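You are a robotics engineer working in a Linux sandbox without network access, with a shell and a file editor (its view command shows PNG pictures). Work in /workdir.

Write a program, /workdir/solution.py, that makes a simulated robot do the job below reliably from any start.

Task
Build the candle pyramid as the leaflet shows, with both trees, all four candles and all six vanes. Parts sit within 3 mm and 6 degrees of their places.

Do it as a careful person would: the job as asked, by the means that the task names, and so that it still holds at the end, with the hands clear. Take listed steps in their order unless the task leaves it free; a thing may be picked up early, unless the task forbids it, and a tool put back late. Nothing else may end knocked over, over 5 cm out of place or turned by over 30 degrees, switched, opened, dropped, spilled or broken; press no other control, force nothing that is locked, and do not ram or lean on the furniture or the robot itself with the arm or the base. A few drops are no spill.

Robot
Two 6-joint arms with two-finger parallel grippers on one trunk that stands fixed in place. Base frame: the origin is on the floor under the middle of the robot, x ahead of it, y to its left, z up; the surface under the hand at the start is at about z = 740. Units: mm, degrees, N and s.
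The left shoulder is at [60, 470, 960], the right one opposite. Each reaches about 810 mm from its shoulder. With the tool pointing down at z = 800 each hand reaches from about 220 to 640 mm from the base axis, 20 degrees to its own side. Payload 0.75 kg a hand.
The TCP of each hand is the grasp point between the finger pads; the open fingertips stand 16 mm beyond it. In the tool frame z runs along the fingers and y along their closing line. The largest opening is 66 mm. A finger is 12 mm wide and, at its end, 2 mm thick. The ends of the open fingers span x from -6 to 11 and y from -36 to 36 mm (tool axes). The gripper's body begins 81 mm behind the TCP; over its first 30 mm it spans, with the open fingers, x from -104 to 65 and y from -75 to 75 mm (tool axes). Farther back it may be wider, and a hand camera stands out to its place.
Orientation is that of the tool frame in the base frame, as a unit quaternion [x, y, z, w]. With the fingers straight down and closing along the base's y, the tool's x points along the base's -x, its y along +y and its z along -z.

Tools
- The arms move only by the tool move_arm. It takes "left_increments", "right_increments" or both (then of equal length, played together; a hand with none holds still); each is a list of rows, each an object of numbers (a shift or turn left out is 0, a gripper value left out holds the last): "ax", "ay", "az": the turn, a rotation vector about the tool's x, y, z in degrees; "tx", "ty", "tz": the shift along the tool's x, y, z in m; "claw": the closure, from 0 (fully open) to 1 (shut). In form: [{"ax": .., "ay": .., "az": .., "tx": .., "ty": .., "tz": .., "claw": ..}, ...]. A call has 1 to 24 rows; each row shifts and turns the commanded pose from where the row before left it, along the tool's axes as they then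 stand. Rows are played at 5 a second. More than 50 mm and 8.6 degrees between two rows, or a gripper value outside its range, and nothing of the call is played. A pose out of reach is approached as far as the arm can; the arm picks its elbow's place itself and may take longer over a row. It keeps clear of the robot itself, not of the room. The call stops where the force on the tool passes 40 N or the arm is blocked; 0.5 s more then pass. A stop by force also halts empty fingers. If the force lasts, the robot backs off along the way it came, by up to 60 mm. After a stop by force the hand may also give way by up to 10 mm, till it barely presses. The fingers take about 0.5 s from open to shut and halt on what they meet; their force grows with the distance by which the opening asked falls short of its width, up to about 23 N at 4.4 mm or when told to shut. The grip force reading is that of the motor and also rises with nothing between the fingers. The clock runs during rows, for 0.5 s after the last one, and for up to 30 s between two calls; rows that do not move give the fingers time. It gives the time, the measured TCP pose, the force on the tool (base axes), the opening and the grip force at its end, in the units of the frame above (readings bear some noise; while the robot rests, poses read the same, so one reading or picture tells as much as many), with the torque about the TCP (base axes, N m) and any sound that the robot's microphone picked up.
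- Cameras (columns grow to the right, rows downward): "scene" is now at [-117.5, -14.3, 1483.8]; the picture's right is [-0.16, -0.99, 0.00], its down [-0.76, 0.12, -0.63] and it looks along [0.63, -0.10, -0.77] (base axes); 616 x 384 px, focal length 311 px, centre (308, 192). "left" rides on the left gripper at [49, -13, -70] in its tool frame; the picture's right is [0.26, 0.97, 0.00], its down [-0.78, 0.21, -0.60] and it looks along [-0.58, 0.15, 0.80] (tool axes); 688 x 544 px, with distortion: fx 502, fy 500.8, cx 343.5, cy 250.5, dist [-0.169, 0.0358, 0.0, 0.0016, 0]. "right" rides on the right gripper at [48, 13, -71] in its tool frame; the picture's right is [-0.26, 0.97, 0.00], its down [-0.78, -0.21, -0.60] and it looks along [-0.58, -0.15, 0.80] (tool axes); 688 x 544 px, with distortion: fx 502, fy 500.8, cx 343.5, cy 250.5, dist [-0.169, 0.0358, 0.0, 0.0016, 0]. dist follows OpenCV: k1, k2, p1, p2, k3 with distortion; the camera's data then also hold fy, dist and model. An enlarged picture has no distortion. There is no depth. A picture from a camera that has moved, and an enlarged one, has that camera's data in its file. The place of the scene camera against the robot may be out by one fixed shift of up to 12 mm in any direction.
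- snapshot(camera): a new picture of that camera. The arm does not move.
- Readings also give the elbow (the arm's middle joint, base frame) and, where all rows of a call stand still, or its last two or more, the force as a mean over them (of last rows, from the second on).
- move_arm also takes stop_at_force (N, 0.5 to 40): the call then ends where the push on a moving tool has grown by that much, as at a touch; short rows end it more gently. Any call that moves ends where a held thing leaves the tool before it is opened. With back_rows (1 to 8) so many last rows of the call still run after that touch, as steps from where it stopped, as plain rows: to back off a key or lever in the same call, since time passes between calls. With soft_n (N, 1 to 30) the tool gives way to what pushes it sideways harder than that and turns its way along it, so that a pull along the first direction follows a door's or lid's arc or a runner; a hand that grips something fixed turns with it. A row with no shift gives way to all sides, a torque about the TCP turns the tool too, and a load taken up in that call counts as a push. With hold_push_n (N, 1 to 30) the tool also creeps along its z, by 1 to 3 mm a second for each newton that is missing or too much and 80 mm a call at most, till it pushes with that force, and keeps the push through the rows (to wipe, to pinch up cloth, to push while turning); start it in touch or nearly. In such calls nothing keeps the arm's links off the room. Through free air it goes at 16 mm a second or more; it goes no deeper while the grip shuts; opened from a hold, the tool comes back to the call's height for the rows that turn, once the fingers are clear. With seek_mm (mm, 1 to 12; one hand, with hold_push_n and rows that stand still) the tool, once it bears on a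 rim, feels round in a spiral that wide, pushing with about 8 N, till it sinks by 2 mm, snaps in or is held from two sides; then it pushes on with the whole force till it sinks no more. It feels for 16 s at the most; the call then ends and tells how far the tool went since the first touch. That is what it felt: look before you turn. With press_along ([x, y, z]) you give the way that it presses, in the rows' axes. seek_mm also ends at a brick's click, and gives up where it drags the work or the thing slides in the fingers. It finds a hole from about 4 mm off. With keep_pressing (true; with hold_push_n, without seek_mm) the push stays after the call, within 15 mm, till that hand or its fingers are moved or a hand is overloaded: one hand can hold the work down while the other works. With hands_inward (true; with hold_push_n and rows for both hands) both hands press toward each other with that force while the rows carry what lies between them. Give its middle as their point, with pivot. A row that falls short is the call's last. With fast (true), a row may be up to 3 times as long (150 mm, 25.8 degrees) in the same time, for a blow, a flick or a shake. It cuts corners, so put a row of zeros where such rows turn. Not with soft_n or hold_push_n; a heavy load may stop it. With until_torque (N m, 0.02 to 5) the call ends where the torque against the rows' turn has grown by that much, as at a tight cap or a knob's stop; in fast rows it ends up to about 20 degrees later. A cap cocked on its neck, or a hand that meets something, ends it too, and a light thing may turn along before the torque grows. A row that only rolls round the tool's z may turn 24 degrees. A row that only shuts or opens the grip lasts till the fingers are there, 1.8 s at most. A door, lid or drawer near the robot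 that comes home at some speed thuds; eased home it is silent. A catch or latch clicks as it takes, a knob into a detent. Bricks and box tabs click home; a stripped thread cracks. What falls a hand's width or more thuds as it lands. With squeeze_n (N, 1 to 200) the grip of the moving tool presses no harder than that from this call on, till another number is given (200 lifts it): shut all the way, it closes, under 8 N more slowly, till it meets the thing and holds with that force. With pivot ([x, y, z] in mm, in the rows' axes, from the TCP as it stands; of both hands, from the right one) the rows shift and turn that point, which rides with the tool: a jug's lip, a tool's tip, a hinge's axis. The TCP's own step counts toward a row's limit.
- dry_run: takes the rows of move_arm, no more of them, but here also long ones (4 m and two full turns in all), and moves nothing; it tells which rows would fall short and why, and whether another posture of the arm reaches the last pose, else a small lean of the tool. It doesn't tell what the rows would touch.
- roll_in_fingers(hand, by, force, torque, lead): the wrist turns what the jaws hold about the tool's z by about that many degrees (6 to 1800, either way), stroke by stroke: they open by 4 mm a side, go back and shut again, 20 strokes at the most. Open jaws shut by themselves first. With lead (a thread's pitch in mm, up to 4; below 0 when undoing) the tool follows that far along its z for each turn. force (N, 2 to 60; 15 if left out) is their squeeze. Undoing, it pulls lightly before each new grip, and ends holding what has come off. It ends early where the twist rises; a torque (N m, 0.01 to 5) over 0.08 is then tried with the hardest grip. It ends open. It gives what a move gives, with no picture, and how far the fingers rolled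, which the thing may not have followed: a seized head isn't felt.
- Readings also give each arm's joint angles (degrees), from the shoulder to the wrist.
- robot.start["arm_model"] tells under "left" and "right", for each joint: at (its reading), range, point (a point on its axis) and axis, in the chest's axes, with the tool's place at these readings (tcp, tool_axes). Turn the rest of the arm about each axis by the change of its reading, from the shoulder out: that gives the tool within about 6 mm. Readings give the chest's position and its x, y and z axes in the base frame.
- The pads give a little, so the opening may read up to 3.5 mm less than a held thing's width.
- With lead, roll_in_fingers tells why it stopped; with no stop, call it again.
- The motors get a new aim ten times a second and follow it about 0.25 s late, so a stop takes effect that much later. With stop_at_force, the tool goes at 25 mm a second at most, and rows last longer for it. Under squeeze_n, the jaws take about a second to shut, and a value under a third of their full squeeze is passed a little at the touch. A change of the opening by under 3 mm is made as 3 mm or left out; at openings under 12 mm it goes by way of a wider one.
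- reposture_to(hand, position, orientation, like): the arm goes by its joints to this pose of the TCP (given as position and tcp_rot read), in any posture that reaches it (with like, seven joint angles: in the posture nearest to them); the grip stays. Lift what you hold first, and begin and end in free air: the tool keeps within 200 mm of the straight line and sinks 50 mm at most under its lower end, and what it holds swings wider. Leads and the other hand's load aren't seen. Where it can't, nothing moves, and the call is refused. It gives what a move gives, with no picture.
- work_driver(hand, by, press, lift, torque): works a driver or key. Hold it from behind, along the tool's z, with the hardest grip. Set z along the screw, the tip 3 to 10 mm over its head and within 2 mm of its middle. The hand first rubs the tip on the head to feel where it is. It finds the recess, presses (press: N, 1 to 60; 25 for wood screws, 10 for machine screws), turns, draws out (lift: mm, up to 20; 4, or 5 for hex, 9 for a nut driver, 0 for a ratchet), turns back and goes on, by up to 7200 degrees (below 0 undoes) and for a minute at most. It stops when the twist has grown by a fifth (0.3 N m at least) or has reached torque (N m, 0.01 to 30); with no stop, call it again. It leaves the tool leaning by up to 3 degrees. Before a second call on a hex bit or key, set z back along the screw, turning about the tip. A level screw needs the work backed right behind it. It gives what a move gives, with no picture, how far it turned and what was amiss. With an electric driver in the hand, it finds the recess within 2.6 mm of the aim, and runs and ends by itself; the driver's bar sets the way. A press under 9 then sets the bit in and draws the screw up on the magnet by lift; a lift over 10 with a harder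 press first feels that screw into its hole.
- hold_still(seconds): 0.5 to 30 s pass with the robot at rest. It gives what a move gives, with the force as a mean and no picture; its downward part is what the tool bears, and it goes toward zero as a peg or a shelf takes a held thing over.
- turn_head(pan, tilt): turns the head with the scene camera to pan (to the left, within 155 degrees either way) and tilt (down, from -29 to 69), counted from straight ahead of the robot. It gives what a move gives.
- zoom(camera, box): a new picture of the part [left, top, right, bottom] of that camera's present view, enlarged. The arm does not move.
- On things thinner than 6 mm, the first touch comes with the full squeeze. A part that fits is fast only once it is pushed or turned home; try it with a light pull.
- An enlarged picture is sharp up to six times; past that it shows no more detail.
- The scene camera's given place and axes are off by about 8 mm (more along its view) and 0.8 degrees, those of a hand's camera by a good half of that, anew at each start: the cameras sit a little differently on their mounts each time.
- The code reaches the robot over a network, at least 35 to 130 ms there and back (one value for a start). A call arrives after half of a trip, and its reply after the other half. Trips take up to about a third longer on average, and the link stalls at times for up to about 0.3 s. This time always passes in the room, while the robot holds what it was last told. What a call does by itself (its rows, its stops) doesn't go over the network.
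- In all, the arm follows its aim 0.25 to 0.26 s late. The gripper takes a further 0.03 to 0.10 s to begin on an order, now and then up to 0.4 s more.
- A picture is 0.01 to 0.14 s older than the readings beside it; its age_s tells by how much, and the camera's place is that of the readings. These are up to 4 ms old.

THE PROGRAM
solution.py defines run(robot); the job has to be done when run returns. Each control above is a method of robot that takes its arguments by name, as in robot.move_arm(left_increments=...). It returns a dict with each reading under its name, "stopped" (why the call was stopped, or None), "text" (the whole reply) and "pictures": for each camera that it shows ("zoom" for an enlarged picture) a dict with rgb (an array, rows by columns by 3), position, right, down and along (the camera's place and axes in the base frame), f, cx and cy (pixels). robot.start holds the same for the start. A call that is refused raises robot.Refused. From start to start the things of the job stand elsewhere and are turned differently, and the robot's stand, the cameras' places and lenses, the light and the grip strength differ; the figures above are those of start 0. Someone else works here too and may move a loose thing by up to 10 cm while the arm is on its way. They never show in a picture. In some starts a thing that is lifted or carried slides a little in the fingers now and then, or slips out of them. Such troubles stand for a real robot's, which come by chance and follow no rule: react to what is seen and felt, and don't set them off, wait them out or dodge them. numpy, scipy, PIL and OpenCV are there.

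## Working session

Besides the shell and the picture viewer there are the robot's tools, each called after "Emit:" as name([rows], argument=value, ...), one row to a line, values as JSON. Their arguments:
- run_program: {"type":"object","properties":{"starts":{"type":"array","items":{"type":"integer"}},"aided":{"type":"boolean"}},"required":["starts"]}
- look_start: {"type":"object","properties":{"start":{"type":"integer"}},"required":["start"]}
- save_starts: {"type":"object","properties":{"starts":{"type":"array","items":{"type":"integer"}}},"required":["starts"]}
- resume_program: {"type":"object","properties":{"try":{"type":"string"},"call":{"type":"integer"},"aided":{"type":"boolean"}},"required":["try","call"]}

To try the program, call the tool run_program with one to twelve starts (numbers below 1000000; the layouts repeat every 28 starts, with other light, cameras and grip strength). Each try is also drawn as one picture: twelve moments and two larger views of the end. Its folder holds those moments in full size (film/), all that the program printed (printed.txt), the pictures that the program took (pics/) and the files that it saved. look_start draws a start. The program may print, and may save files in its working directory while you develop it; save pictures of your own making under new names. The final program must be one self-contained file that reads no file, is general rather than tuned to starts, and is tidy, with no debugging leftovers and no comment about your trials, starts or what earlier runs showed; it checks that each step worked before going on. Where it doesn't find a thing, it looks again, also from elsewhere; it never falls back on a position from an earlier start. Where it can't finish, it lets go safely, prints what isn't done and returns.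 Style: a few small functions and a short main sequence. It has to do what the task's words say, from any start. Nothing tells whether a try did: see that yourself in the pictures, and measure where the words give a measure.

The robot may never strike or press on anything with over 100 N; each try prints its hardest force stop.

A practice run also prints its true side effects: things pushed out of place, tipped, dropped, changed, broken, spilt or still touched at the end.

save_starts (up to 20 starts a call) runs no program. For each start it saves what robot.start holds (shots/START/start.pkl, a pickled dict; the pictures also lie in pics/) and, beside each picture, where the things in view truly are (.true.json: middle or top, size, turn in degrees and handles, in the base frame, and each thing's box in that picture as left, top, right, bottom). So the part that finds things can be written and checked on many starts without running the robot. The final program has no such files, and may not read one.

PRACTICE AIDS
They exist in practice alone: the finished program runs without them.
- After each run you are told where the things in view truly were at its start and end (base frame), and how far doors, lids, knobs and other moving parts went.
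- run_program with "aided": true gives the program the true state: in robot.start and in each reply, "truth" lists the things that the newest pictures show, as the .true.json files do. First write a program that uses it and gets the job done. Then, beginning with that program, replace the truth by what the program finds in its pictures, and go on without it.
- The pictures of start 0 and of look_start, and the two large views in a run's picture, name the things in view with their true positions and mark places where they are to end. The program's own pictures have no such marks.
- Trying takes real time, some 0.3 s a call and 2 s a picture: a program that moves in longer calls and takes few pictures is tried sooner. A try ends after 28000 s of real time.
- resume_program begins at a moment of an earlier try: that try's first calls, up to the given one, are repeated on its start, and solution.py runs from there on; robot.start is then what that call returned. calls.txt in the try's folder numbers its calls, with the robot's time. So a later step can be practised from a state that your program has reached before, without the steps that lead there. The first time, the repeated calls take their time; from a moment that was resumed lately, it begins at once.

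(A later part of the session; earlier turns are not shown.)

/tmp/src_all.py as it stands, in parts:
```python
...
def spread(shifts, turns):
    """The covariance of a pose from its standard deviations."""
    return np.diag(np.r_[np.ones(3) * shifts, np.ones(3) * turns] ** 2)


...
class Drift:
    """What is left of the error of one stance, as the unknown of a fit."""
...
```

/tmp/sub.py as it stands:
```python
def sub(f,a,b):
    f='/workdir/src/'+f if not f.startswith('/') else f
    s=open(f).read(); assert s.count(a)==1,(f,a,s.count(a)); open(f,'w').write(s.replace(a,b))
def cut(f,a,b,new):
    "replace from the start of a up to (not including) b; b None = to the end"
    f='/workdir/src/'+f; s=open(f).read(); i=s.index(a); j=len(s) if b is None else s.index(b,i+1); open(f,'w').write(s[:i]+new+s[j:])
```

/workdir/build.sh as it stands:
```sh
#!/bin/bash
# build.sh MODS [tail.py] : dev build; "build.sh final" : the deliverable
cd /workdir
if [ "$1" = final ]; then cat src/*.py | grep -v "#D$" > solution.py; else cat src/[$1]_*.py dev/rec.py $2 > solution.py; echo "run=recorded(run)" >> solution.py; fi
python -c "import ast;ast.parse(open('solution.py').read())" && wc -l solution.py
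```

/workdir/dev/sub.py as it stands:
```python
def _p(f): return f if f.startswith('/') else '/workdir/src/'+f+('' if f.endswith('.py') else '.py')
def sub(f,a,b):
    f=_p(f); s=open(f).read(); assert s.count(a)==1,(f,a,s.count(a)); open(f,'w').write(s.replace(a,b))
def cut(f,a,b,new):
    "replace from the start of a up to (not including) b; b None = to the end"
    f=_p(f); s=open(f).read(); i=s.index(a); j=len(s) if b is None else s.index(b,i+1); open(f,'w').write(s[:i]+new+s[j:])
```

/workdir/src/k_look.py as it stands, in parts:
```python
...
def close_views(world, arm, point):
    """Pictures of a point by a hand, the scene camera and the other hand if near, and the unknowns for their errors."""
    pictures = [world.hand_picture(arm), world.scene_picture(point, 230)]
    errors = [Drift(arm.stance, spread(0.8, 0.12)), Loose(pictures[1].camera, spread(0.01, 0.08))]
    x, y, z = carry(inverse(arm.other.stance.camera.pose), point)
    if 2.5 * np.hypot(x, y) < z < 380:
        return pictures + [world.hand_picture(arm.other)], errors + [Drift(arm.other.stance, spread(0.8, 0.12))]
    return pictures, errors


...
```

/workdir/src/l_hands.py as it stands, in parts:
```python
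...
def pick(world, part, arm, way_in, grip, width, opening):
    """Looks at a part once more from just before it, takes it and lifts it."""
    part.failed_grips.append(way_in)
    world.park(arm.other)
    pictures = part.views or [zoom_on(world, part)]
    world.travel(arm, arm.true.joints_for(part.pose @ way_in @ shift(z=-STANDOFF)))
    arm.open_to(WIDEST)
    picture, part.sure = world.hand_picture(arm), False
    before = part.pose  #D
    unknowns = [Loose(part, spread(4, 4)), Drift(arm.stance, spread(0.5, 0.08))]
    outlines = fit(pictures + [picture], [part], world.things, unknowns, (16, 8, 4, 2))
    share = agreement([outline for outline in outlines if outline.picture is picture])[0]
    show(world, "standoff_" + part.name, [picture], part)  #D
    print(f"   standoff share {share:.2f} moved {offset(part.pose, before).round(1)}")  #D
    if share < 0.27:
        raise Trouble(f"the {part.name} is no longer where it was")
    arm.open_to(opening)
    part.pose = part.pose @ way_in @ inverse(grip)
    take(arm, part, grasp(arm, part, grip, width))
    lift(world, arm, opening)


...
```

View /workdir/pics/a.png

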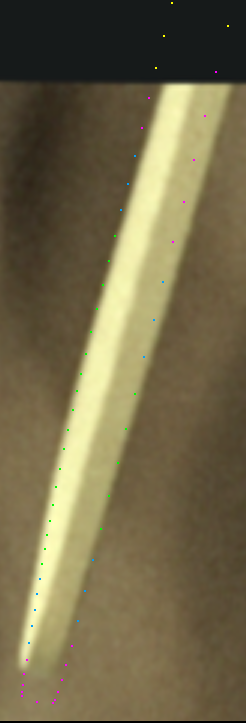

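```bash
cd /workdir/dev; python - <<'E'
from sub import *
sub('l_hands','Drift(arm.stance, spread(0.5, 0.08))','Drift(arm.stance, spread(0.8, 0.12))')
E
cd ..; ./build.sh a-m
```

```text
2601 solution.py
```

Emit:
run_program(starts=[100,101,103,104,109,111,112,113,135,124,127,115])

```text
start 100: the program ran to its end; ended at 1956 s after 1116 calls; force stops 0; side effects: none; picture: runs/037_start100/film.png
truly, at the start (base frame, mm): pyramid base middle [387.0, -85.0, 760.0], turned -173.0 degrees; slim candle middle [320.0, -295.0, 783.0], turned -90.0 degrees; slim candle middle [320.0, -361.0, 783.0], turned -90.0 degrees; slim candle middle [320.0, -427.0, 783.0], turned -90.0 degrees; slim candle middle [320.0, -493.0, 783.0], turned -90.0 degrees; turntable middle [595.0, -284.0, 771.0], turned -3.0 degrees; little fir tree middle [558.0, -594.0, 772.0], turned 174.0 degrees; little fir tree middle [286.0, -575.0, 772.0], turned 133.0 degrees; turned post middle [490.0, -420.0, 806.0], turned -90.0 degrees; turned post middle [490.0, -468.0, 806.0], turned -90.0 degrees; cross beam middle [640.0, -438.0, 752.0], turned 131.0 degrees; centre shaft middle [490.0, -516.0, 810.0], turned -90.0 degrees; fan hub middle [376.0, -403.0, 773.0], turned -83.0 degrees; fan vane middle [329.0, 297.0, 768.0], turned -1.0 degrees; fan vane middle [328.0, 232.0, 761.0], turned 175.0 degrees; fan vane middle [238.0, 100.0, 744.0], turned 171.0 degrees
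truly, at the end (base frame, mm): pyramid base middle [388.0, -84.0, 760.0], turned -173.0 degrees; slim candle middle [467.0, -145.0, 796.0], turned 82.0 degrees; slim candle middle [449.0, -5.0, 796.0], turned -22.0 degrees; slim candle middle [309.0, -23.0, 796.0], turned 109.0 degrees; slim candle middle [327.0, -163.0, 796.0], turned -82.0 degrees; turntable middle [388.0, -84.0, 784.0], turned 9.0 degrees; little fir tree middle [383.0, -51.0, 800.0], turned 14.0 degrees; little fir tree middle [393.0, -117.0, 800.0], turned 92.0 degrees; turned post middle [462.0, -75.0, 816.0], turned 9.0 degrees; turned post middle [313.0, -94.0, 816.0], turned 9.0 degrees; cross beam middle [388.0, -84.0, 864.0], turned -173.0 degrees; centre shaft middle [388.0, -84.0, 848.0], turned 84.0 degrees; fan hub middle [387.0, -84.0, 914.0], turned 149.0 degrees; fan vane middle [446.0, -117.0, 912.0], turned -30.0 degrees; fan vane middle [447.0, -52.0, 912.0], turned 28.0 degrees; fan vane middle [329.0, -50.0, 910.0], turned 150.0 degrees
The pyramid is built.
calls 1117 cpu 521 MB 307

start 101: the program ran to its end; ended at 2200 s after 1199 calls; force stops 0; side effects: none; picture: runs/037_start101/film.png
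truly, at the start (base frame, mm): pyramid base middle [518.0, 0.0, 760.0], turned -90.0 degrees; slim candle middle [398.0, -205.0, 783.0], turned -90.0 degrees; slim candle middle [398.0, -271.0, 783.0], turned -90.0 degrees; slim candle middle [398.0, -337.0, 783.0], turned -90.0 degrees; slim candle middle [398.0, -403.0, 783.0], turned -90.0 degrees; turntable middle [563.0, -213.0, 771.0], turned -14.0 degrees; little fir tree middle [749.0, -414.0, 772.0], turned 157.0 degrees; little fir tree middle [355.0, -40.0, 772.0], turned 66.0 degrees; turned post middle [568.0, -330.0, 806.0], turned -90.0 degrees; turned post middle [568.0, -378.0, 806.0], turned -90.0 degrees; cross beam middle [681.0, -220.0, 760.0], turned -98.0 degrees; centre shaft middle [568.0, -426.0, 810.0], turned -90.0 degrees; fan hub middle [474.0, -432.0, 773.0], turned -128.0 degrees; fan vane middle [503.0, 385.0, 768.0], turned 2.0 degrees; fan vane middle [453.0, 309.0, 765.0], turned -172.0 degrees; fan vane middle [509.0, 215.0, 768.0], turned 2.0 degrees
truly, at the end (base frame, mm): pyramid base middle [518.0, 0.0, 760.0], turned -90.0 degrees; slim candle middle [448.0, -70.0, 796.0], turned -123.0 degrees; slim candle middle [448.0, 71.0, 796.0], turned -147.0 degrees; slim candle middle [589.0, 71.0, 796.0], turned -46.0 degrees; slim candle middle [589.0, -71.0, 796.0], turned -121.0 degrees; turntable middle [518.0, 0.0, 784.0], turned 94.0 degrees; little fir tree middle [553.0, 2.0, 800.0], turned -168.0 degrees; little fir tree middle [485.0, -2.0, 800.0], turned 62.0 degrees; turned post middle [518.0, -75.0, 816.0], turned -179.0 degrees; turned post middle [518.0, 75.0, 816.0], turned 14.0 degrees; cross beam middle [518.0, 0.0, 864.0], turned -90.0 degrees; centre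 shaft middle [518.0, 0.0, 848.0], turned -92.0 degrees; fan hub middle [518.0, 0.0, 914.0], turned 90.0 degrees; fan vane middle [517.0, -68.0, 911.0], turned -91.0 degrees; fan vane middle [576.0, -35.0, 911.0], turned -31.0 degrees; fan vane middle [459.0, 33.0, 911.0], turned 151.0 degrees
The pyramid is built.
calls 1200 cpu 527 MB 302

start 103: the program ran to its end; ended at 2466 s after 1299 calls; force stops 0; side effects: none; picture: runs/037_start103/film.png
truly, at the start (base frame, mm): pyramid base middle [519.0, -8.0, 760.0], turned 2.0 degrees; slim candle middle [360.0, -189.0, 783.0], turned -92.0 degrees; slim candle middle [358.0, -255.0, 783.0], turned -92.0 degrees; slim candle middle [357.0, -321.0, 783.0], turned -92.0 degrees; slim candle middle [355.0, -387.0, 783.0], turned -92.0 degrees; turntable middle [524.0, -225.0, 771.0], turned -92.0 degrees; little fir tree middle [301.0, -337.0, 772.0], turned 122.0 degrees; little fir tree middle [403.0, -484.0, 772.0], turned 152.0 degrees; turned post middle [527.0, -318.0, 806.0], turned -92.0 degrees; turned post middle [525.0, -366.0, 806.0], turned -92.0 degrees; cross beam middle [673.0, -304.0, 757.0], turned -55.0 degrees; centre shaft middle [524.0, -414.0, 810.0], turned -92.0 degrees; fan hub middle [586.0, -435.0, 773.0], turned 174.0 degrees; fan vane middle [294.0, 484.0, 758.0], turned 47.0 degrees; fan vane middle [590.0, 495.0, 752.0], turned -10.0 degrees; fan vane middle [382.0, 277.0, 760.0], turned 169.0 degrees
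truly, at the end (base frame, mm): pyramid base middle [520.0, -7.0, 760.0], turned 2.0 degrees; slim candle middle [452.0, -80.0, 796.0], turned -12.0 degrees; slim candle middle [593.0, -76.0, 796.0], turned -47.0 degrees; slim candle middle [447.0, 61.0, 796.0], turned -28.0 degrees; slim candle middle [588.0, 65.0, 796.0], turned 76.0 degrees; turntable middle [520.0, -8.0, 784.0], turned 3.0 degrees; little fir tree middle [519.0, 26.0, 800.0], turned -74.0 degrees; little fir tree middle [522.0, -41.0, 800.0], turned 121.0 degrees; turned post middle [445.0, -10.0, 816.0], turned 1.0 degrees; turned post middle [595.0, -5.0, 816.0], turned 17.0 degrees; cross beam middle [520.0, -8.0, 864.0], turned -178.0 degrees; centre shaft middle [520.0, -8.0, 848.0], turned 91.0 degrees; fan hub middle [518.0, -9.0, 914.0], turned 20.0 degrees; fan vane middle [507.0, -76.0, 909.0], turned -99.0 degrees; fan vane middle [590.0, 495.0, 752.0], turned -10.0 degrees; fan vane middle [455.0, -34.0, 908.0], turned -158.0 degrees
Setback: no hand can take the vane where it lies
Setback: no hand can take the vane where it lies
Setback: no hand can take the vane where it lies
Setback: no hand can take the vane where it lies
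Setback: no hand can take the vane where it lies
Setback: no hand can take the vane where it lies
KeyError: 'dev stop'
calls 1300 cpu 883 MB 307

start 104: the program ran to its end; ended at 2127 s after 1161 calls; force stops 0; side effects: none; picture: runs/037_start104/film.png
truly, at the start (base frame, mm): pyramid base middle [387.0, 2.0, 760.0], turned 2.0 degrees; slim candle middle [298.0, -205.0, 783.0], turned -90.0 degrees; slim candle middle [298.0, -271.0, 783.0], turned -90.0 degrees; slim candle middle [298.0, -337.0, 783.0], turned -90.0 degrees; slim candle middle [298.0, -403.0, 783.0], turned -90.0 degrees; turntable middle [463.0, -237.0, 771.0], turned -90.0 degrees; little fir tree middle [590.0, -2.0, 772.0], turned -20.0 degrees; little fir tree middle [363.0, -327.0, 780.0], turned 8.0 degrees; turned post middle [468.0, -330.0, 806.0], turned -90.0 degrees; turned post middle [468.0, -378.0, 806.0], turned -90.0 degrees; cross beam middle [620.0, -281.0, 752.0], turned 21.0 degrees; centre shaft middle [468.0, -426.0, 810.0], turned -90.0 degrees; fan hub middle [437.0, -514.0, 765.0], turned 96.0 degrees; fan vane middle [385.0, 367.0, 760.0], turned -4.0 degrees; fan vane middle [385.0, 524.0, 752.0], turned -11.0 degrees; fan vane middle [353.0, 220.0, 760.0], turned -13.0 degrees
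truly, at the end (base frame, mm): pyramid base middle [387.0, 2.0, 760.0], turned 2.0 degrees; slim candle middle [461.0, -66.0, 796.0], turned 61.0 degrees; slim candle middle [319.0, -71.0, 796.0], turned 152.0 degrees; slim candle middle [314.0, 71.0, 796.0], turned 107.0 degrees; slim candle middle [456.0, 75.0, 796.0], turned 32.0 degrees; turntable middle [387.0, 2.0, 784.0], turned 6.0 degrees; little fir tree middle [391.0, -31.0, 800.0], turned 17.0 degrees; little fir tree middle [383.0, 36.0, 800.0], turned 13.0 degrees; turned post middle [462.0, 5.0, 816.0], turned 19.0 degrees; turned post middle [312.0, 0.0, 816.0], turned 4.0 degrees; cross beam middle [387.0, 2.0, 864.0], turned 2.0 degrees; centre shaft middle [388.0, 2.0, 848.0], turned 86.0 degrees; fan hub middle [388.0, 2.0, 914.0], turned -62.0 degrees; fan vane middle [420.0, -57.0, 910.0], turned -62.0 degrees; fan vane middle [423.0, 60.0, 911.0], turned 59.0 degrees; fan vane middle [320.0, 2.0, 912.0], turned -179.0 degrees
The pyramid is built.
calls 1162 cpu 501 MB 302

start 109: the program ran to its end; ended at 2108 s after 1170 calls; force stops 0; side effects: none; picture: runs/037_start109/film.png
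truly, at the start (base frame, mm): pyramid base middle [418.0, 0.0, 760.0], turned -90.0 degrees; slim candle middle [298.0, -205.0, 783.0], turned -90.0 degrees; slim candle middle [298.0, -271.0, 783.0], turned -90.0 degrees; slim candle middle [298.0, -337.0, 783.0], turned -90.0 degrees; slim candle middle [298.0, -403.0, 783.0], turned -90.0 degrees; turntable middle [482.0, -209.0, 771.0], turned -75.0 degrees; little fir tree middle [601.0, -83.0, 772.0], turned 111.0 degrees; little fir tree middle [236.0, -112.0, 772.0], turned -25.0 degrees; turned post middle [468.0, -330.0, 806.0], turned -90.0 degrees; turned post middle [468.0, -378.0, 806.0], turned -90.0 degrees; cross beam middle [558.0, -433.0, 754.0], turned 49.0 degrees; centre shaft middle [468.0, -426.0, 810.0], turned -90.0 degrees; fan hub middle [395.0, -516.0, 765.0], turned 12.0 degrees; fan vane middle [297.0, 475.0, 755.0], turned 111.0 degrees; fan vane middle [409.0, 176.0, 754.0], turned -6.0 degrees; fan vane middle [308.0, 201.0, 762.0], turned 75.0 degrees
truly, at the end (base frame, mm): pyramid base middle [419.0, 0.0, 760.0], turned -90.0 degrees; slim candle middle [348.0, 71.0, 796.0], turned -44.0 degrees; slim candle middle [348.0, -70.0, 796.0], turned 150.0 degrees; slim candle middle [490.0, -70.0, 796.0], turned 90.0 degrees; slim candle middle [490.0, 71.0, 796.0], turned 75.0 degrees; turntable middle [419.0, 0.0, 784.0], turned -91.0 degrees; little fir tree middle [453.0, -1.0, 800.0], turned -179.0 degrees; little fir tree middle [385.0, 1.0, 800.0], turned 158.0 degrees; turned post middle [419.0, -75.0, 816.0], turned 91.0 degrees; turned post middle [419.0, 75.0, 816.0], turned 59.0 degrees; cross beam middle [419.0, 0.0, 864.0], turned 90.0 degrees; centre shaft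 middle [419.0, 0.0, 848.0], turned -30.0 degrees; fan hub middle [420.0, 0.0, 914.0], turned 142.0 degrees; fan vane middle [474.0, -40.0, 911.0], turned -36.0 degrees; fan vane middle [409.0, -67.0, 912.0], turned -99.0 degrees; fan vane middle [358.0, -27.0, 911.0], turned -156.0 degrees
The pyramid is built.
calls 1171 cpu 513 MB 307

start 111: the program ran to its end; ended at 2362 s after 1315 calls; force stops 0; side effects: none; picture: runs/037_start111/film.png
truly, at the start (base frame, mm): pyramid base middle [434.0, 49.0, 760.0], turned -87.0 degrees; slim candle middle [298.0, -155.0, 783.0], turned -90.0 degrees; slim candle middle [298.0, -221.0, 783.0], turned -90.0 degrees; slim candle middle [298.0, -287.0, 783.0], turned -90.0 degrees; slim candle middle [298.0, -353.0, 783.0], turned -90.0 degrees; turntable middle [463.0, -187.0, 771.0], turned -90.0 degrees; little fir tree middle [238.0, -130.0, 772.0], turned -48.0 degrees; little fir tree middle [515.0, -399.0, 780.0], turned 57.0 degrees; turned post middle [468.0, -280.0, 806.0], turned -90.0 degrees; turned post middle [468.0, -328.0, 806.0], turned -90.0 degrees; cross beam middle [634.0, -171.0, 746.0], turned 98.0 degrees; centre shaft middle [468.0, -376.0, 810.0], turned -90.0 degrees; fan hub middle [370.0, -371.0, 773.0], turned -49.0 degrees; fan vane middle [275.0, 503.0, 752.0], turned 80.0 degrees; fan vane middle [393.0, 266.0, 757.0], turned 171.0 degrees; fan vane middle [244.0, 187.0, 752.0], turned -109.0 degrees
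truly, at the end (base frame, mm): pyramid base middle [434.0, 49.0, 760.0], turned -87.0 degrees; slim candle middle [368.0, -26.0, 796.0], turned 139.0 degrees; slim candle middle [509.0, -17.0, 796.0], turned -11.0 degrees; slim candle middle [360.0, 115.0, 796.0], turned 49.0 degrees; slim candle middle [501.0, 124.0, 796.0], turned -149.0 degrees; turntable middle [434.0, 49.0, 784.0], turned 89.0 degrees; little fir tree middle [468.0, 48.0, 800.0], turned 72.0 degrees; little fir tree middle [400.0, 50.0, 800.0], turned -1.0 degrees; turned post middle [430.0, 124.0, 816.0], turned 5.0 degrees; turned post middle [439.0, -26.0, 816.0], turned 95.0 degrees; cross beam middle [434.0, 49.0, 864.0], turned 93.0 degrees; centre shaft middle [434.0, 48.0, 848.0], turned 48.0 degrees; fan hub middle [434.0, 48.0, 914.0], turned 154.0 degrees; fan vane middle [379.0, 9.0, 911.0], turned -144.0 degrees; fan vane middle [440.0, -19.0, 911.0], turned -85.0 degrees; fan vane middle [373.0, 78.0, 910.0], turned 153.0 degrees
Setback: the fingers did not close on the vane as expected
The pyramid is built.
calls 1316 cpu 589 MB 463

start 112: the program ran to its end; ended at 3203 s after 1699 calls; force stops 0; side effects: py vane3 is still touched; picture: runs/037_start112/film.png
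truly, at the start (base frame, mm): pyramid base middle [495.0, -122.0, 760.0], turned -89.0 degrees; slim candle middle [375.0, -328.0, 783.0], turned -93.0 degrees; slim candle middle [371.0, -394.0, 783.0], turned -93.0 degrees; slim candle middle [368.0, -460.0, 783.0], turned -93.0 degrees; slim candle middle [364.0, -526.0, 783.0], turned -93.0 degrees; turntable middle [520.0, -340.0, 771.0], turned 6.0 degrees; little fir tree middle [303.0, -178.0, 772.0], turned 135.0 degrees; little fir tree middle [293.0, -443.0, 772.0], turned -58.0 degrees; turned post middle [538.0, -462.0, 806.0], turned -93.0 degrees; turned post middle [536.0, -510.0, 806.0], turned -93.0 degrees; cross beam middle [669.0, -483.0, 759.0], turned 57.0 degrees; centre shaft middle [533.0, -558.0, 810.0], turned -93.0 degrees; fan hub middle [443.0, -556.0, 773.0], turned 35.0 degrees; fan vane middle [429.0, 410.0, 752.0], turned 110.0 degrees; fan vane middle [340.0, 248.0, 753.0], turned 1.0 degrees; fan vane middle [403.0, 95.0, 756.0], turned -151.0 degrees
truly, at the end (base frame, mm): pyramid base middle [496.0, -121.0, 760.0], turned -89.0 degrees; slim candle middle [424.0, -51.0, 796.0], turned 90.0 degrees; slim candle middle [426.0, -193.0, 796.0], turned -178.0 degrees; slim candle middle [568.0, -191.0, 796.0], turned 105.0 degrees; slim candle middle [566.0, -49.0, 796.0], turned -91.0 degrees; turntable middle [496.0, -121.0, 784.0], turned -92.0 degrees; little fir tree middle [462.0, -119.0, 800.0], turned -179.0 degrees; little fir tree middle [530.0, -122.0, 800.0], turned -176.0 degrees; turned post middle [495.0, -46.0, 816.0], turned -167.0 degrees; turned post middle [497.0, -196.0, 816.0], turned 93.0 degrees; cross beam middle [496.0, -121.0, 864.0], turned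 91.0 degrees; centre shaft middle [496.0, -121.0, 848.0], turned 82.0 degrees; fan hub middle [496.0, -123.0, 914.0], turned 92.0 degrees; fan vane middle [554.0, -87.0, 912.0], turned 32.0 degrees; fan vane middle [498.0, -190.0, 909.0], turned -89.0 degrees; fan vane middle [435.0, -92.0, 946.0], turned 152.0 degrees
Setback: the left arm did not get where it was sent
Setback: the left arm was stopped: stopped in row 1 (left hand): the held thing left the tool; the commanded p
Setback: the vane is not in the hand as it should be
Setback: the vane is not in the hand as it should be
Setback: the vane is not in the hand as it should be
Setback: the pyramid is not where it was
KeyError: 'dev stop'
calls 1700 cpu 902 MB 302

start 113: the program ran to its end; ended at 2473 s after 1277 calls; force stops 0; side effects: none; picture: runs/037_start113/film.png
truly, at the start (base frame, mm): pyramid base middle [518.0, -45.0, 760.0], turned 91.0 degrees; slim candle middle [348.0, -255.0, 783.0], turned -90.0 degrees; slim candle middle [348.0, -321.0, 783.0], turned -90.0 degrees; slim candle middle [348.0, -387.0, 783.0], turned -90.0 degrees; slim candle middle [348.0, -453.0, 783.0], turned -90.0 degrees; turntable middle [517.0, -267.0, 771.0], turned -177.0 degrees; little fir tree middle [557.0, -489.0, 780.0], turned -28.0 degrees; little fir tree middle [418.0, -566.0, 772.0], turned -9.0 degrees; turned post middle [518.0, -380.0, 806.0], turned -90.0 degrees; turned post middle [518.0, -428.0, 806.0], turned -90.0 degrees; cross beam middle [704.0, -378.0, 746.0], turned -108.0 degrees; centre shaft middle [518.0, -476.0, 810.0], turned -90.0 degrees; fan hub middle [445.0, -452.0, 773.0], turned -5.0 degrees; fan vane middle [339.0, 392.0, 755.0], turned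 -103.0 degrees; fan vane middle [414.0, 321.0, 768.0], turned -3.0 degrees; fan vane middle [470.0, 161.0, 756.0], turned 74.0 degrees
truly, at the end (base frame, mm): pyramid base middle [519.0, -46.0, 760.0], turned 91.0 degrees; slim candle middle [448.0, 24.0, 796.0], turned -164.0 degrees; slim candle middle [449.0, -117.0, 796.0], turned -179.0 degrees; slim candle middle [590.0, -116.0, 796.0], turned 31.0 degrees; slim candle middle [589.0, 26.0, 796.0], turned -119.0 degrees; turntable middle [519.0, -46.0, 784.0], turned -93.0 degrees; little fir tree middle [553.0, -48.0, 800.0], turned -131.0 degrees; little fir tree middle [486.0, -44.0, 800.0], turned 88.0 degrees; turned post middle [520.0, -121.0, 816.0], turned 90.0 degrees; turned post middle [518.0, 29.0, 816.0], turned -14.0 degrees; cross beam middle [519.0, -46.0, 864.0], turned -89.0 degrees; centre shaft middle [519.0, -46.0, 848.0], turned -29.0 degrees; fan hub middle [520.0, -47.0, 914.0], turned 84.0 degrees; fan vane middle [514.0, -114.0, 911.0], turned -94.0 degrees; fan vane middle [576.0, -84.0, 910.0], turned -33.0 degrees; fan vane middle [581.0, -18.0, 910.0], turned 25.0 degrees
The pyramid is built.
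calls 1278 cpu 716 MB 318

start 135: the program ran to its end; ended at 2310 s after 1359 calls; force stops 0; side effects: none; picture: runs/037_start135/film.png
truly, at the start (base frame, mm): pyramid base middle [570.0, -57.0, 760.0], turned 85.0 degrees; slim candle middle [446.0, -282.0, 783.0], turned -96.0 degrees; slim candle middle [439.0, -347.0, 783.0], turned -96.0 degrees; slim candle middle [433.0, -413.0, 783.0], turned -96.0 degrees; slim candle middle [426.0, -479.0, 783.0], turned -96.0 degrees; turntable middle [597.0, -282.0, 771.0], turned 3.0 degrees; little fir tree middle [532.0, -444.0, 780.0], turned 161.0 degrees; little fir tree middle [774.0, -249.0, 772.0], turned -54.0 degrees; turned post middle [603.0, -423.0, 806.0], turned -96.0 degrees; turned post middle [598.0, -471.0, 806.0], turned -96.0 degrees; cross beam middle [730.0, -506.0, 746.0], turned -96.0 degrees; centre shaft middle [593.0, -519.0, 810.0], turned -96.0 degrees; fan hub middle [452.0, -546.0, 770.0], turned 100.0 degrees; fan vane middle [392.0, 227.0, 752.0], turned -99.0 degrees; fan vane middle [526.0, 195.0, 760.0], turned -127.0 degrees; fan vane middle [525.0, 449.0, 755.0], turned 83.0 degrees
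truly, at the end (base frame, mm): pyramid base middle [540.0, -66.0, 760.0], turned 84.0 degrees; slim candle middle [462.0, -128.0, 796.0], turned 128.0 degrees; slim candle middle [477.0, 12.0, 796.0], turned -140.0 degrees; turntable middle [540.0, -66.0, 784.0], turned 78.0 degrees; little fir tree middle [507.0, -59.0, 800.0], turned -152.0 degrees; turned post middle [532.0, -140.0, 816.0], turned 84.0 degrees; turned post middle [548.0, 9.0, 816.0], turned -140.0 degrees; cross beam middle [540.0, -66.0, 864.0], turned -96.0 degrees; fan hub middle [538.0, -67.0, 914.0], turned 32.0 degrees; fan vane middle [535.0, 0.0, 912.0], turned 92.0 degrees; fan vane middle [540.0, -135.0, 910.0], turned -88.0 degrees; fan vane middle [597.0, -100.0, 912.0], turned -30.0 degrees; fan vane middle [481.0, -104.0, 909.0], turned -146.0 degrees; fan vane middle [643.0, 334.0, 760.0], turned 8.0 degrees; fan vane middle [479.0, -34.0, 910.0], turned 150.0 degrees
Setback: no hand can take the vane where it lies
Setback: no hand can take the vane where it lies
Setback: no hand can take the vane where it lies
Setback: no hand can take the vane where it lies
Setback: no hand can take the vane where it lies
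Setback: no hand can take the vane where it lies
KeyError: 'dev stop'
calls 1360 cpu 602 MB 429

start 124: the program ran to its end; ended at 2357 s after 1285 calls; force stops 0; side effects: py rack is still touched; picture: runs/037_start124/film.png
truly, at the start (base frame, mm): pyramid base middle [493.0, -51.0, 760.0], turned -173.0 degrees; slim candle middle [348.0, -255.0, 783.0], turned -90.0 degrees; slim candle middle [348.0, -321.0, 783.0], turned -90.0 degrees; slim candle middle [348.0, -387.0, 783.0], turned -90.0 degrees; slim candle middle [348.0, -453.0, 783.0], turned -90.0 degrees; turntable middle [513.0, -287.0, 771.0], turned -90.0 degrees; little fir tree middle [685.0, -255.0, 772.0], turned 128.0 degrees; little fir tree middle [440.0, -475.0, 780.0], turned -93.0 degrees; turned post middle [518.0, -380.0, 806.0], turned -90.0 degrees; turned post middle [518.0, -428.0, 806.0], turned -90.0 degrees; cross beam middle [671.0, -431.0, 752.0], turned -163.0 degrees; centre shaft middle [518.0, -476.0, 810.0], turned -90.0 degrees; fan hub middle [333.0, -573.0, 765.0], turned 129.0 degrees; fan vane middle [399.0, 354.0, 753.0], turned 60.0 degrees; fan vane middle [510.0, 436.0, 752.0], turned 77.0 degrees; fan vane middle [398.0, 161.0, 768.0], turned 1.0 degrees
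truly, at the end (base frame, mm): pyramid base middle [513.0, -96.0, 760.0], turned -154.0 degrees; slim candle middle [608.0, -129.0, 796.0], turned 26.0 degrees; slim candle middle [480.0, -190.0, 796.0], turned 114.0 degrees; slim candle middle [419.0, -62.0, 796.0], turned -1.0 degrees; slim candle middle [546.0, -1.0, 796.0], turned -138.0 degrees; turntable middle [514.0, -96.0, 784.0], turned 26.0 degrees; little fir tree middle [499.0, -65.0, 800.0], turned -148.0 degrees; little fir tree middle [529.0, -126.0, 800.0], turned 59.0 degrees; turned post middle [446.0, -128.0, 816.0], turned 26.0 degrees; turned post middle [581.0, -63.0, 816.0], turned -140.0 degrees; cross beam middle [514.0, -96.0, 864.0], turned -154.0 degrees; centre shaft middle [514.0, -96.0, 848.0], turned 125.0 degrees; fan hub middle [515.0, -95.0, 914.0], turned 142.0 degrees; fan vane middle [452.0, -120.0, 912.0], turned -158.0 degrees; fan vane middle [569.0, -136.0, 911.0], turned -36.0 degrees; fan vane middle [505.0, -162.0, 912.0], turned -98.0 degrees
Setback: the vane is no longer where it was
Setback: the fingers did not close on the vane as expected
Setback: the vane is not in the hand as it should be
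The pyramid is built.
calls 1286 cpu 694 MB 302

start 127: the program ran to its end; ended at 1967 s after 1159 calls; force stops 0; side effects: none; picture: runs/037_start127/film.png
truly, at the start (base frame, mm): pyramid base middle [428.0, 80.0, 760.0], turned 175.0 degrees; slim candle middle [298.0, -155.0, 783.0], turned -90.0 degrees; slim candle middle [298.0, -221.0, 783.0], turned -90.0 degrees; slim candle middle [298.0, -287.0, 783.0], turned -90.0 degrees; slim candle middle [298.0, -353.0, 783.0], turned -90.0 degrees; turntable middle [540.0, -149.0, 771.0], turned -84.0 degrees; little fir tree middle [392.0, -440.0, 772.0], turned 86.0 degrees; little fir tree middle [279.0, -92.0, 772.0], turned 24.0 degrees; turned post middle [468.0, -280.0, 806.0], turned -90.0 degrees; turned post middle [468.0, -328.0, 806.0], turned -90.0 degrees; cross beam middle [604.0, -276.0, 753.0], turned 5.0 degrees; centre shaft middle [468.0, -376.0, 810.0], turned -90.0 degrees; fan hub middle [421.0, -131.0, 773.0], turned 171.0 degrees; fan vane middle [293.0, 567.0, 752.0], turned -85.0 degrees; fan vane middle [381.0, 398.0, 760.0], turned 167.0 degrees; fan vane middle [469.0, 583.0, 752.0], turned 26.0 degrees
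truly, at the end (base frame, mm): pyramid base middle [429.0, 81.0, 760.0], turned 175.0 degrees; slim candle middle [353.0, 16.0, 796.0], turned -50.0 degrees; slim candle middle [493.0, 4.0, 796.0], turned 176.0 degrees; slim candle middle [364.0, 157.0, 796.0], turned 41.0 degrees; slim candle middle [505.0, 145.0, 796.0], turned -170.0 degrees; turntable middle [429.0, 80.0, 784.0], turned 177.0 degrees; little fir tree middle [427.0, 46.0, 800.0], turned 43.0 degrees; turned post middle [354.0, 87.0, 816.0], turned 42.0 degrees; cross beam middle [429.0, 80.0, 864.0], turned -5.0 degrees; fan hub middle [430.0, 78.0, 914.0], turned 176.0 degrees; fan vane middle [497.0, 74.0, 910.0], turned -4.0 degrees; fan vane middle [459.0, 18.0, 909.0], turned -64.0 degrees; fan vane middle [363.0, 83.0, 912.0], turned 176.0 degrees; fan vane middle [467.0, 135.0, 912.0], turned 56.0 degrees; fan vane middle [303.0, 320.0, 753.0], turned -14.0 degrees; fan vane middle [392.0, 23.0, 910.0], turned -125.0 degrees
Setback: no hand can take the vane where it lies
Setback: no hand can take the vane where it lies
Setback: no hand can take the vane where it lies
Setback: no hand can take the vane where it lies
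Setback: no hand can take the vane where it lies
Setback: no hand can take the vane where it lies
KeyError: 'dev stop'
calls 1160 cpu 588 MB 307

start 115: the program ran to its end; ended at 2271 s after 1201 calls; force stops 0; side effects: none; picture: runs/037_start115/film.png
truly, at the start (base frame, mm): pyramid base middle [400.0, -38.0, 760.0], turned -88.0 degrees; slim candle middle [339.0, -236.0, 783.0], turned -90.0 degrees; slim candle middle [339.0, -302.0, 783.0], turned -90.0 degrees; slim candle middle [340.0, -368.0, 783.0], turned -90.0 degrees; slim candle middle [340.0, -434.0, 783.0], turned -90.0 degrees; turntable middle [504.0, -267.0, 771.0], turned -90.0 degrees; little fir tree middle [263.0, -390.0, 772.0], turned 31.0 degrees; little fir tree middle [609.0, -546.0, 752.0], turned 176.0 degrees; turned post middle [510.0, -360.0, 806.0], turned -90.0 degrees; turned post middle [510.0, -408.0, 806.0], turned -90.0 degrees; cross beam middle [600.0, -261.0, 761.0], turned 95.0 degrees; centre shaft middle [510.0, -456.0, 810.0], turned -90.0 degrees; fan hub middle [393.0, -446.0, 773.0], turned -9.0 degrees; fan vane middle [364.0, 478.0, 752.0], turned -157.0 degrees; fan vane middle [298.0, 275.0, 765.0], turned 173.0 degrees; fan vane middle [616.0, 93.0, 752.0], turned 77.0 degrees
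truly, at the end (base frame, mm): pyramid base middle [401.0, -38.0, 760.0], turned -88.0 degrees; slim candle middle [327.0, 30.0, 796.0], turned 107.0 degrees; slim candle middle [475.0, -105.0, 796.0], turned -72.0 degrees; slim candle middle [334.0, -111.0, 796.0], turned -41.0 degrees; slim candle middle [469.0, 36.0, 796.0], turned -103.0 degrees; turntable middle [401.0, -38.0, 784.0], turned -87.0 degrees; little fir tree middle [367.0, -40.0, 800.0], turned 16.0 degrees; little fir tree middle [435.0, -36.0, 800.0], turned 50.0 degrees; turned post middle [404.0, -113.0, 816.0], turned 94.0 degrees; turned post middle [398.0, 37.0, 816.0], turned 34.0 degrees; cross beam middle [401.0, -38.0, 864.0], turned 92.0 degrees; centre shaft middle [401.0, -38.0, 848.0], turned 87.0 degrees; fan hub middle [402.0, -38.0, 914.0], turned -27.0 degrees; fan vane middle [461.0, -70.0, 911.0], turned -28.0 degrees; fan vane middle [459.0, -3.0, 911.0], turned 31.0 degrees; fan vane middle [344.0, -74.0, 911.0], turned -149.0 degrees
Setback: the vane is not in the hand as it should be
The pyramid is built.
calls 1202 cpu 636 MB 373
```

```bash
cd /workdir; ls; ls src dev; wc -l src/*; ls runs | tail -20
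```

```text
build.sh
dev
pics
runs
shots
solution.py
src
start0
dev:
b.sh
b1.py
b2.py
b3.py
b4.py
b5.py
b6.py
c5.py
c6.py
c7.pkl
c7.py
c8.py
c9.py
ca1.py
cal1.pkl
cal1.py
cal2.py
cal3.py
cal4.pkl
cal4.py
cfg.txt
col1.py
dv.py
e1.py
e2.py
e3.py
e4.py
e5.py
e6.py
e7.py
ed.py
env.py
f1.py
f2.py
fit_base.py
fr.py
fr1.py
g1.pkl
g1.py
g2.pkl
g2.py
g3.pkl
g3.py
h1.py
h2.py
head0.pkl
head18.pkl
head7.pkl
hull.pkl
hull.py
hull2.py
hull3.py
l3.py
lag1.py
last.py
lf.py
lf2.py
lg.py
lib0.py
m1.py
mem.py
mon.sh
mont.py
mos.py
of.py
off.py
ov.py
ovs.py
p1.py
pf.py
pl1.py
pl10.py
pl11.py
pl2.py
pl3.py
pl4.py
pl5.py
pl6.py
pl7.py
pl8.py
pl9.py
rec.py
s.py
se1.py
se2.py
sf.py
skew.py
so1.py
sp1.py
sp2.py
sub.py
t1.py
t2.py
t3.py
t4.py
t_arm.py
t_cal.py
t_ctl.py
t_drag.py
t_first.py
t_fr.py
t_prep.py
t_seq.py
tr1.py
v.sh
v1.py
v2.py
v3.py
v4.py
vane.pkl
vane2.pkl

src:
a_base.py
b_shape.py
c_parts.py
d_vision.py
e_kin.py
f_arm.py
g_route.py
h_world.py
i_find.py
j_plan.py
k_look.py
l_hands.py
m_main.py
   104 src/a_base.py
   217 src/b_shape.py
   101 src/c_parts.py
   365 src/d_vision.py
    54 src/e_kin.py
   257 src/f_arm.py
   122 src/g_route.py
   218 src/h_world.py
    99 src/i_find.py
   301 src/j_plan.py
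   281 src/k_look.py
   224 src/l_hands.py
   199 src/m_main.py
  2542 total
034_start99
035_start18
036_start102
036_start105
036_start106
036_start107
036_start108
036_start110
037_start100
037_start101
037_start103
037_start104
037_start109
037_start111
037_start112
037_start113
037_start115
037_start124
037_start127
037_start135
```

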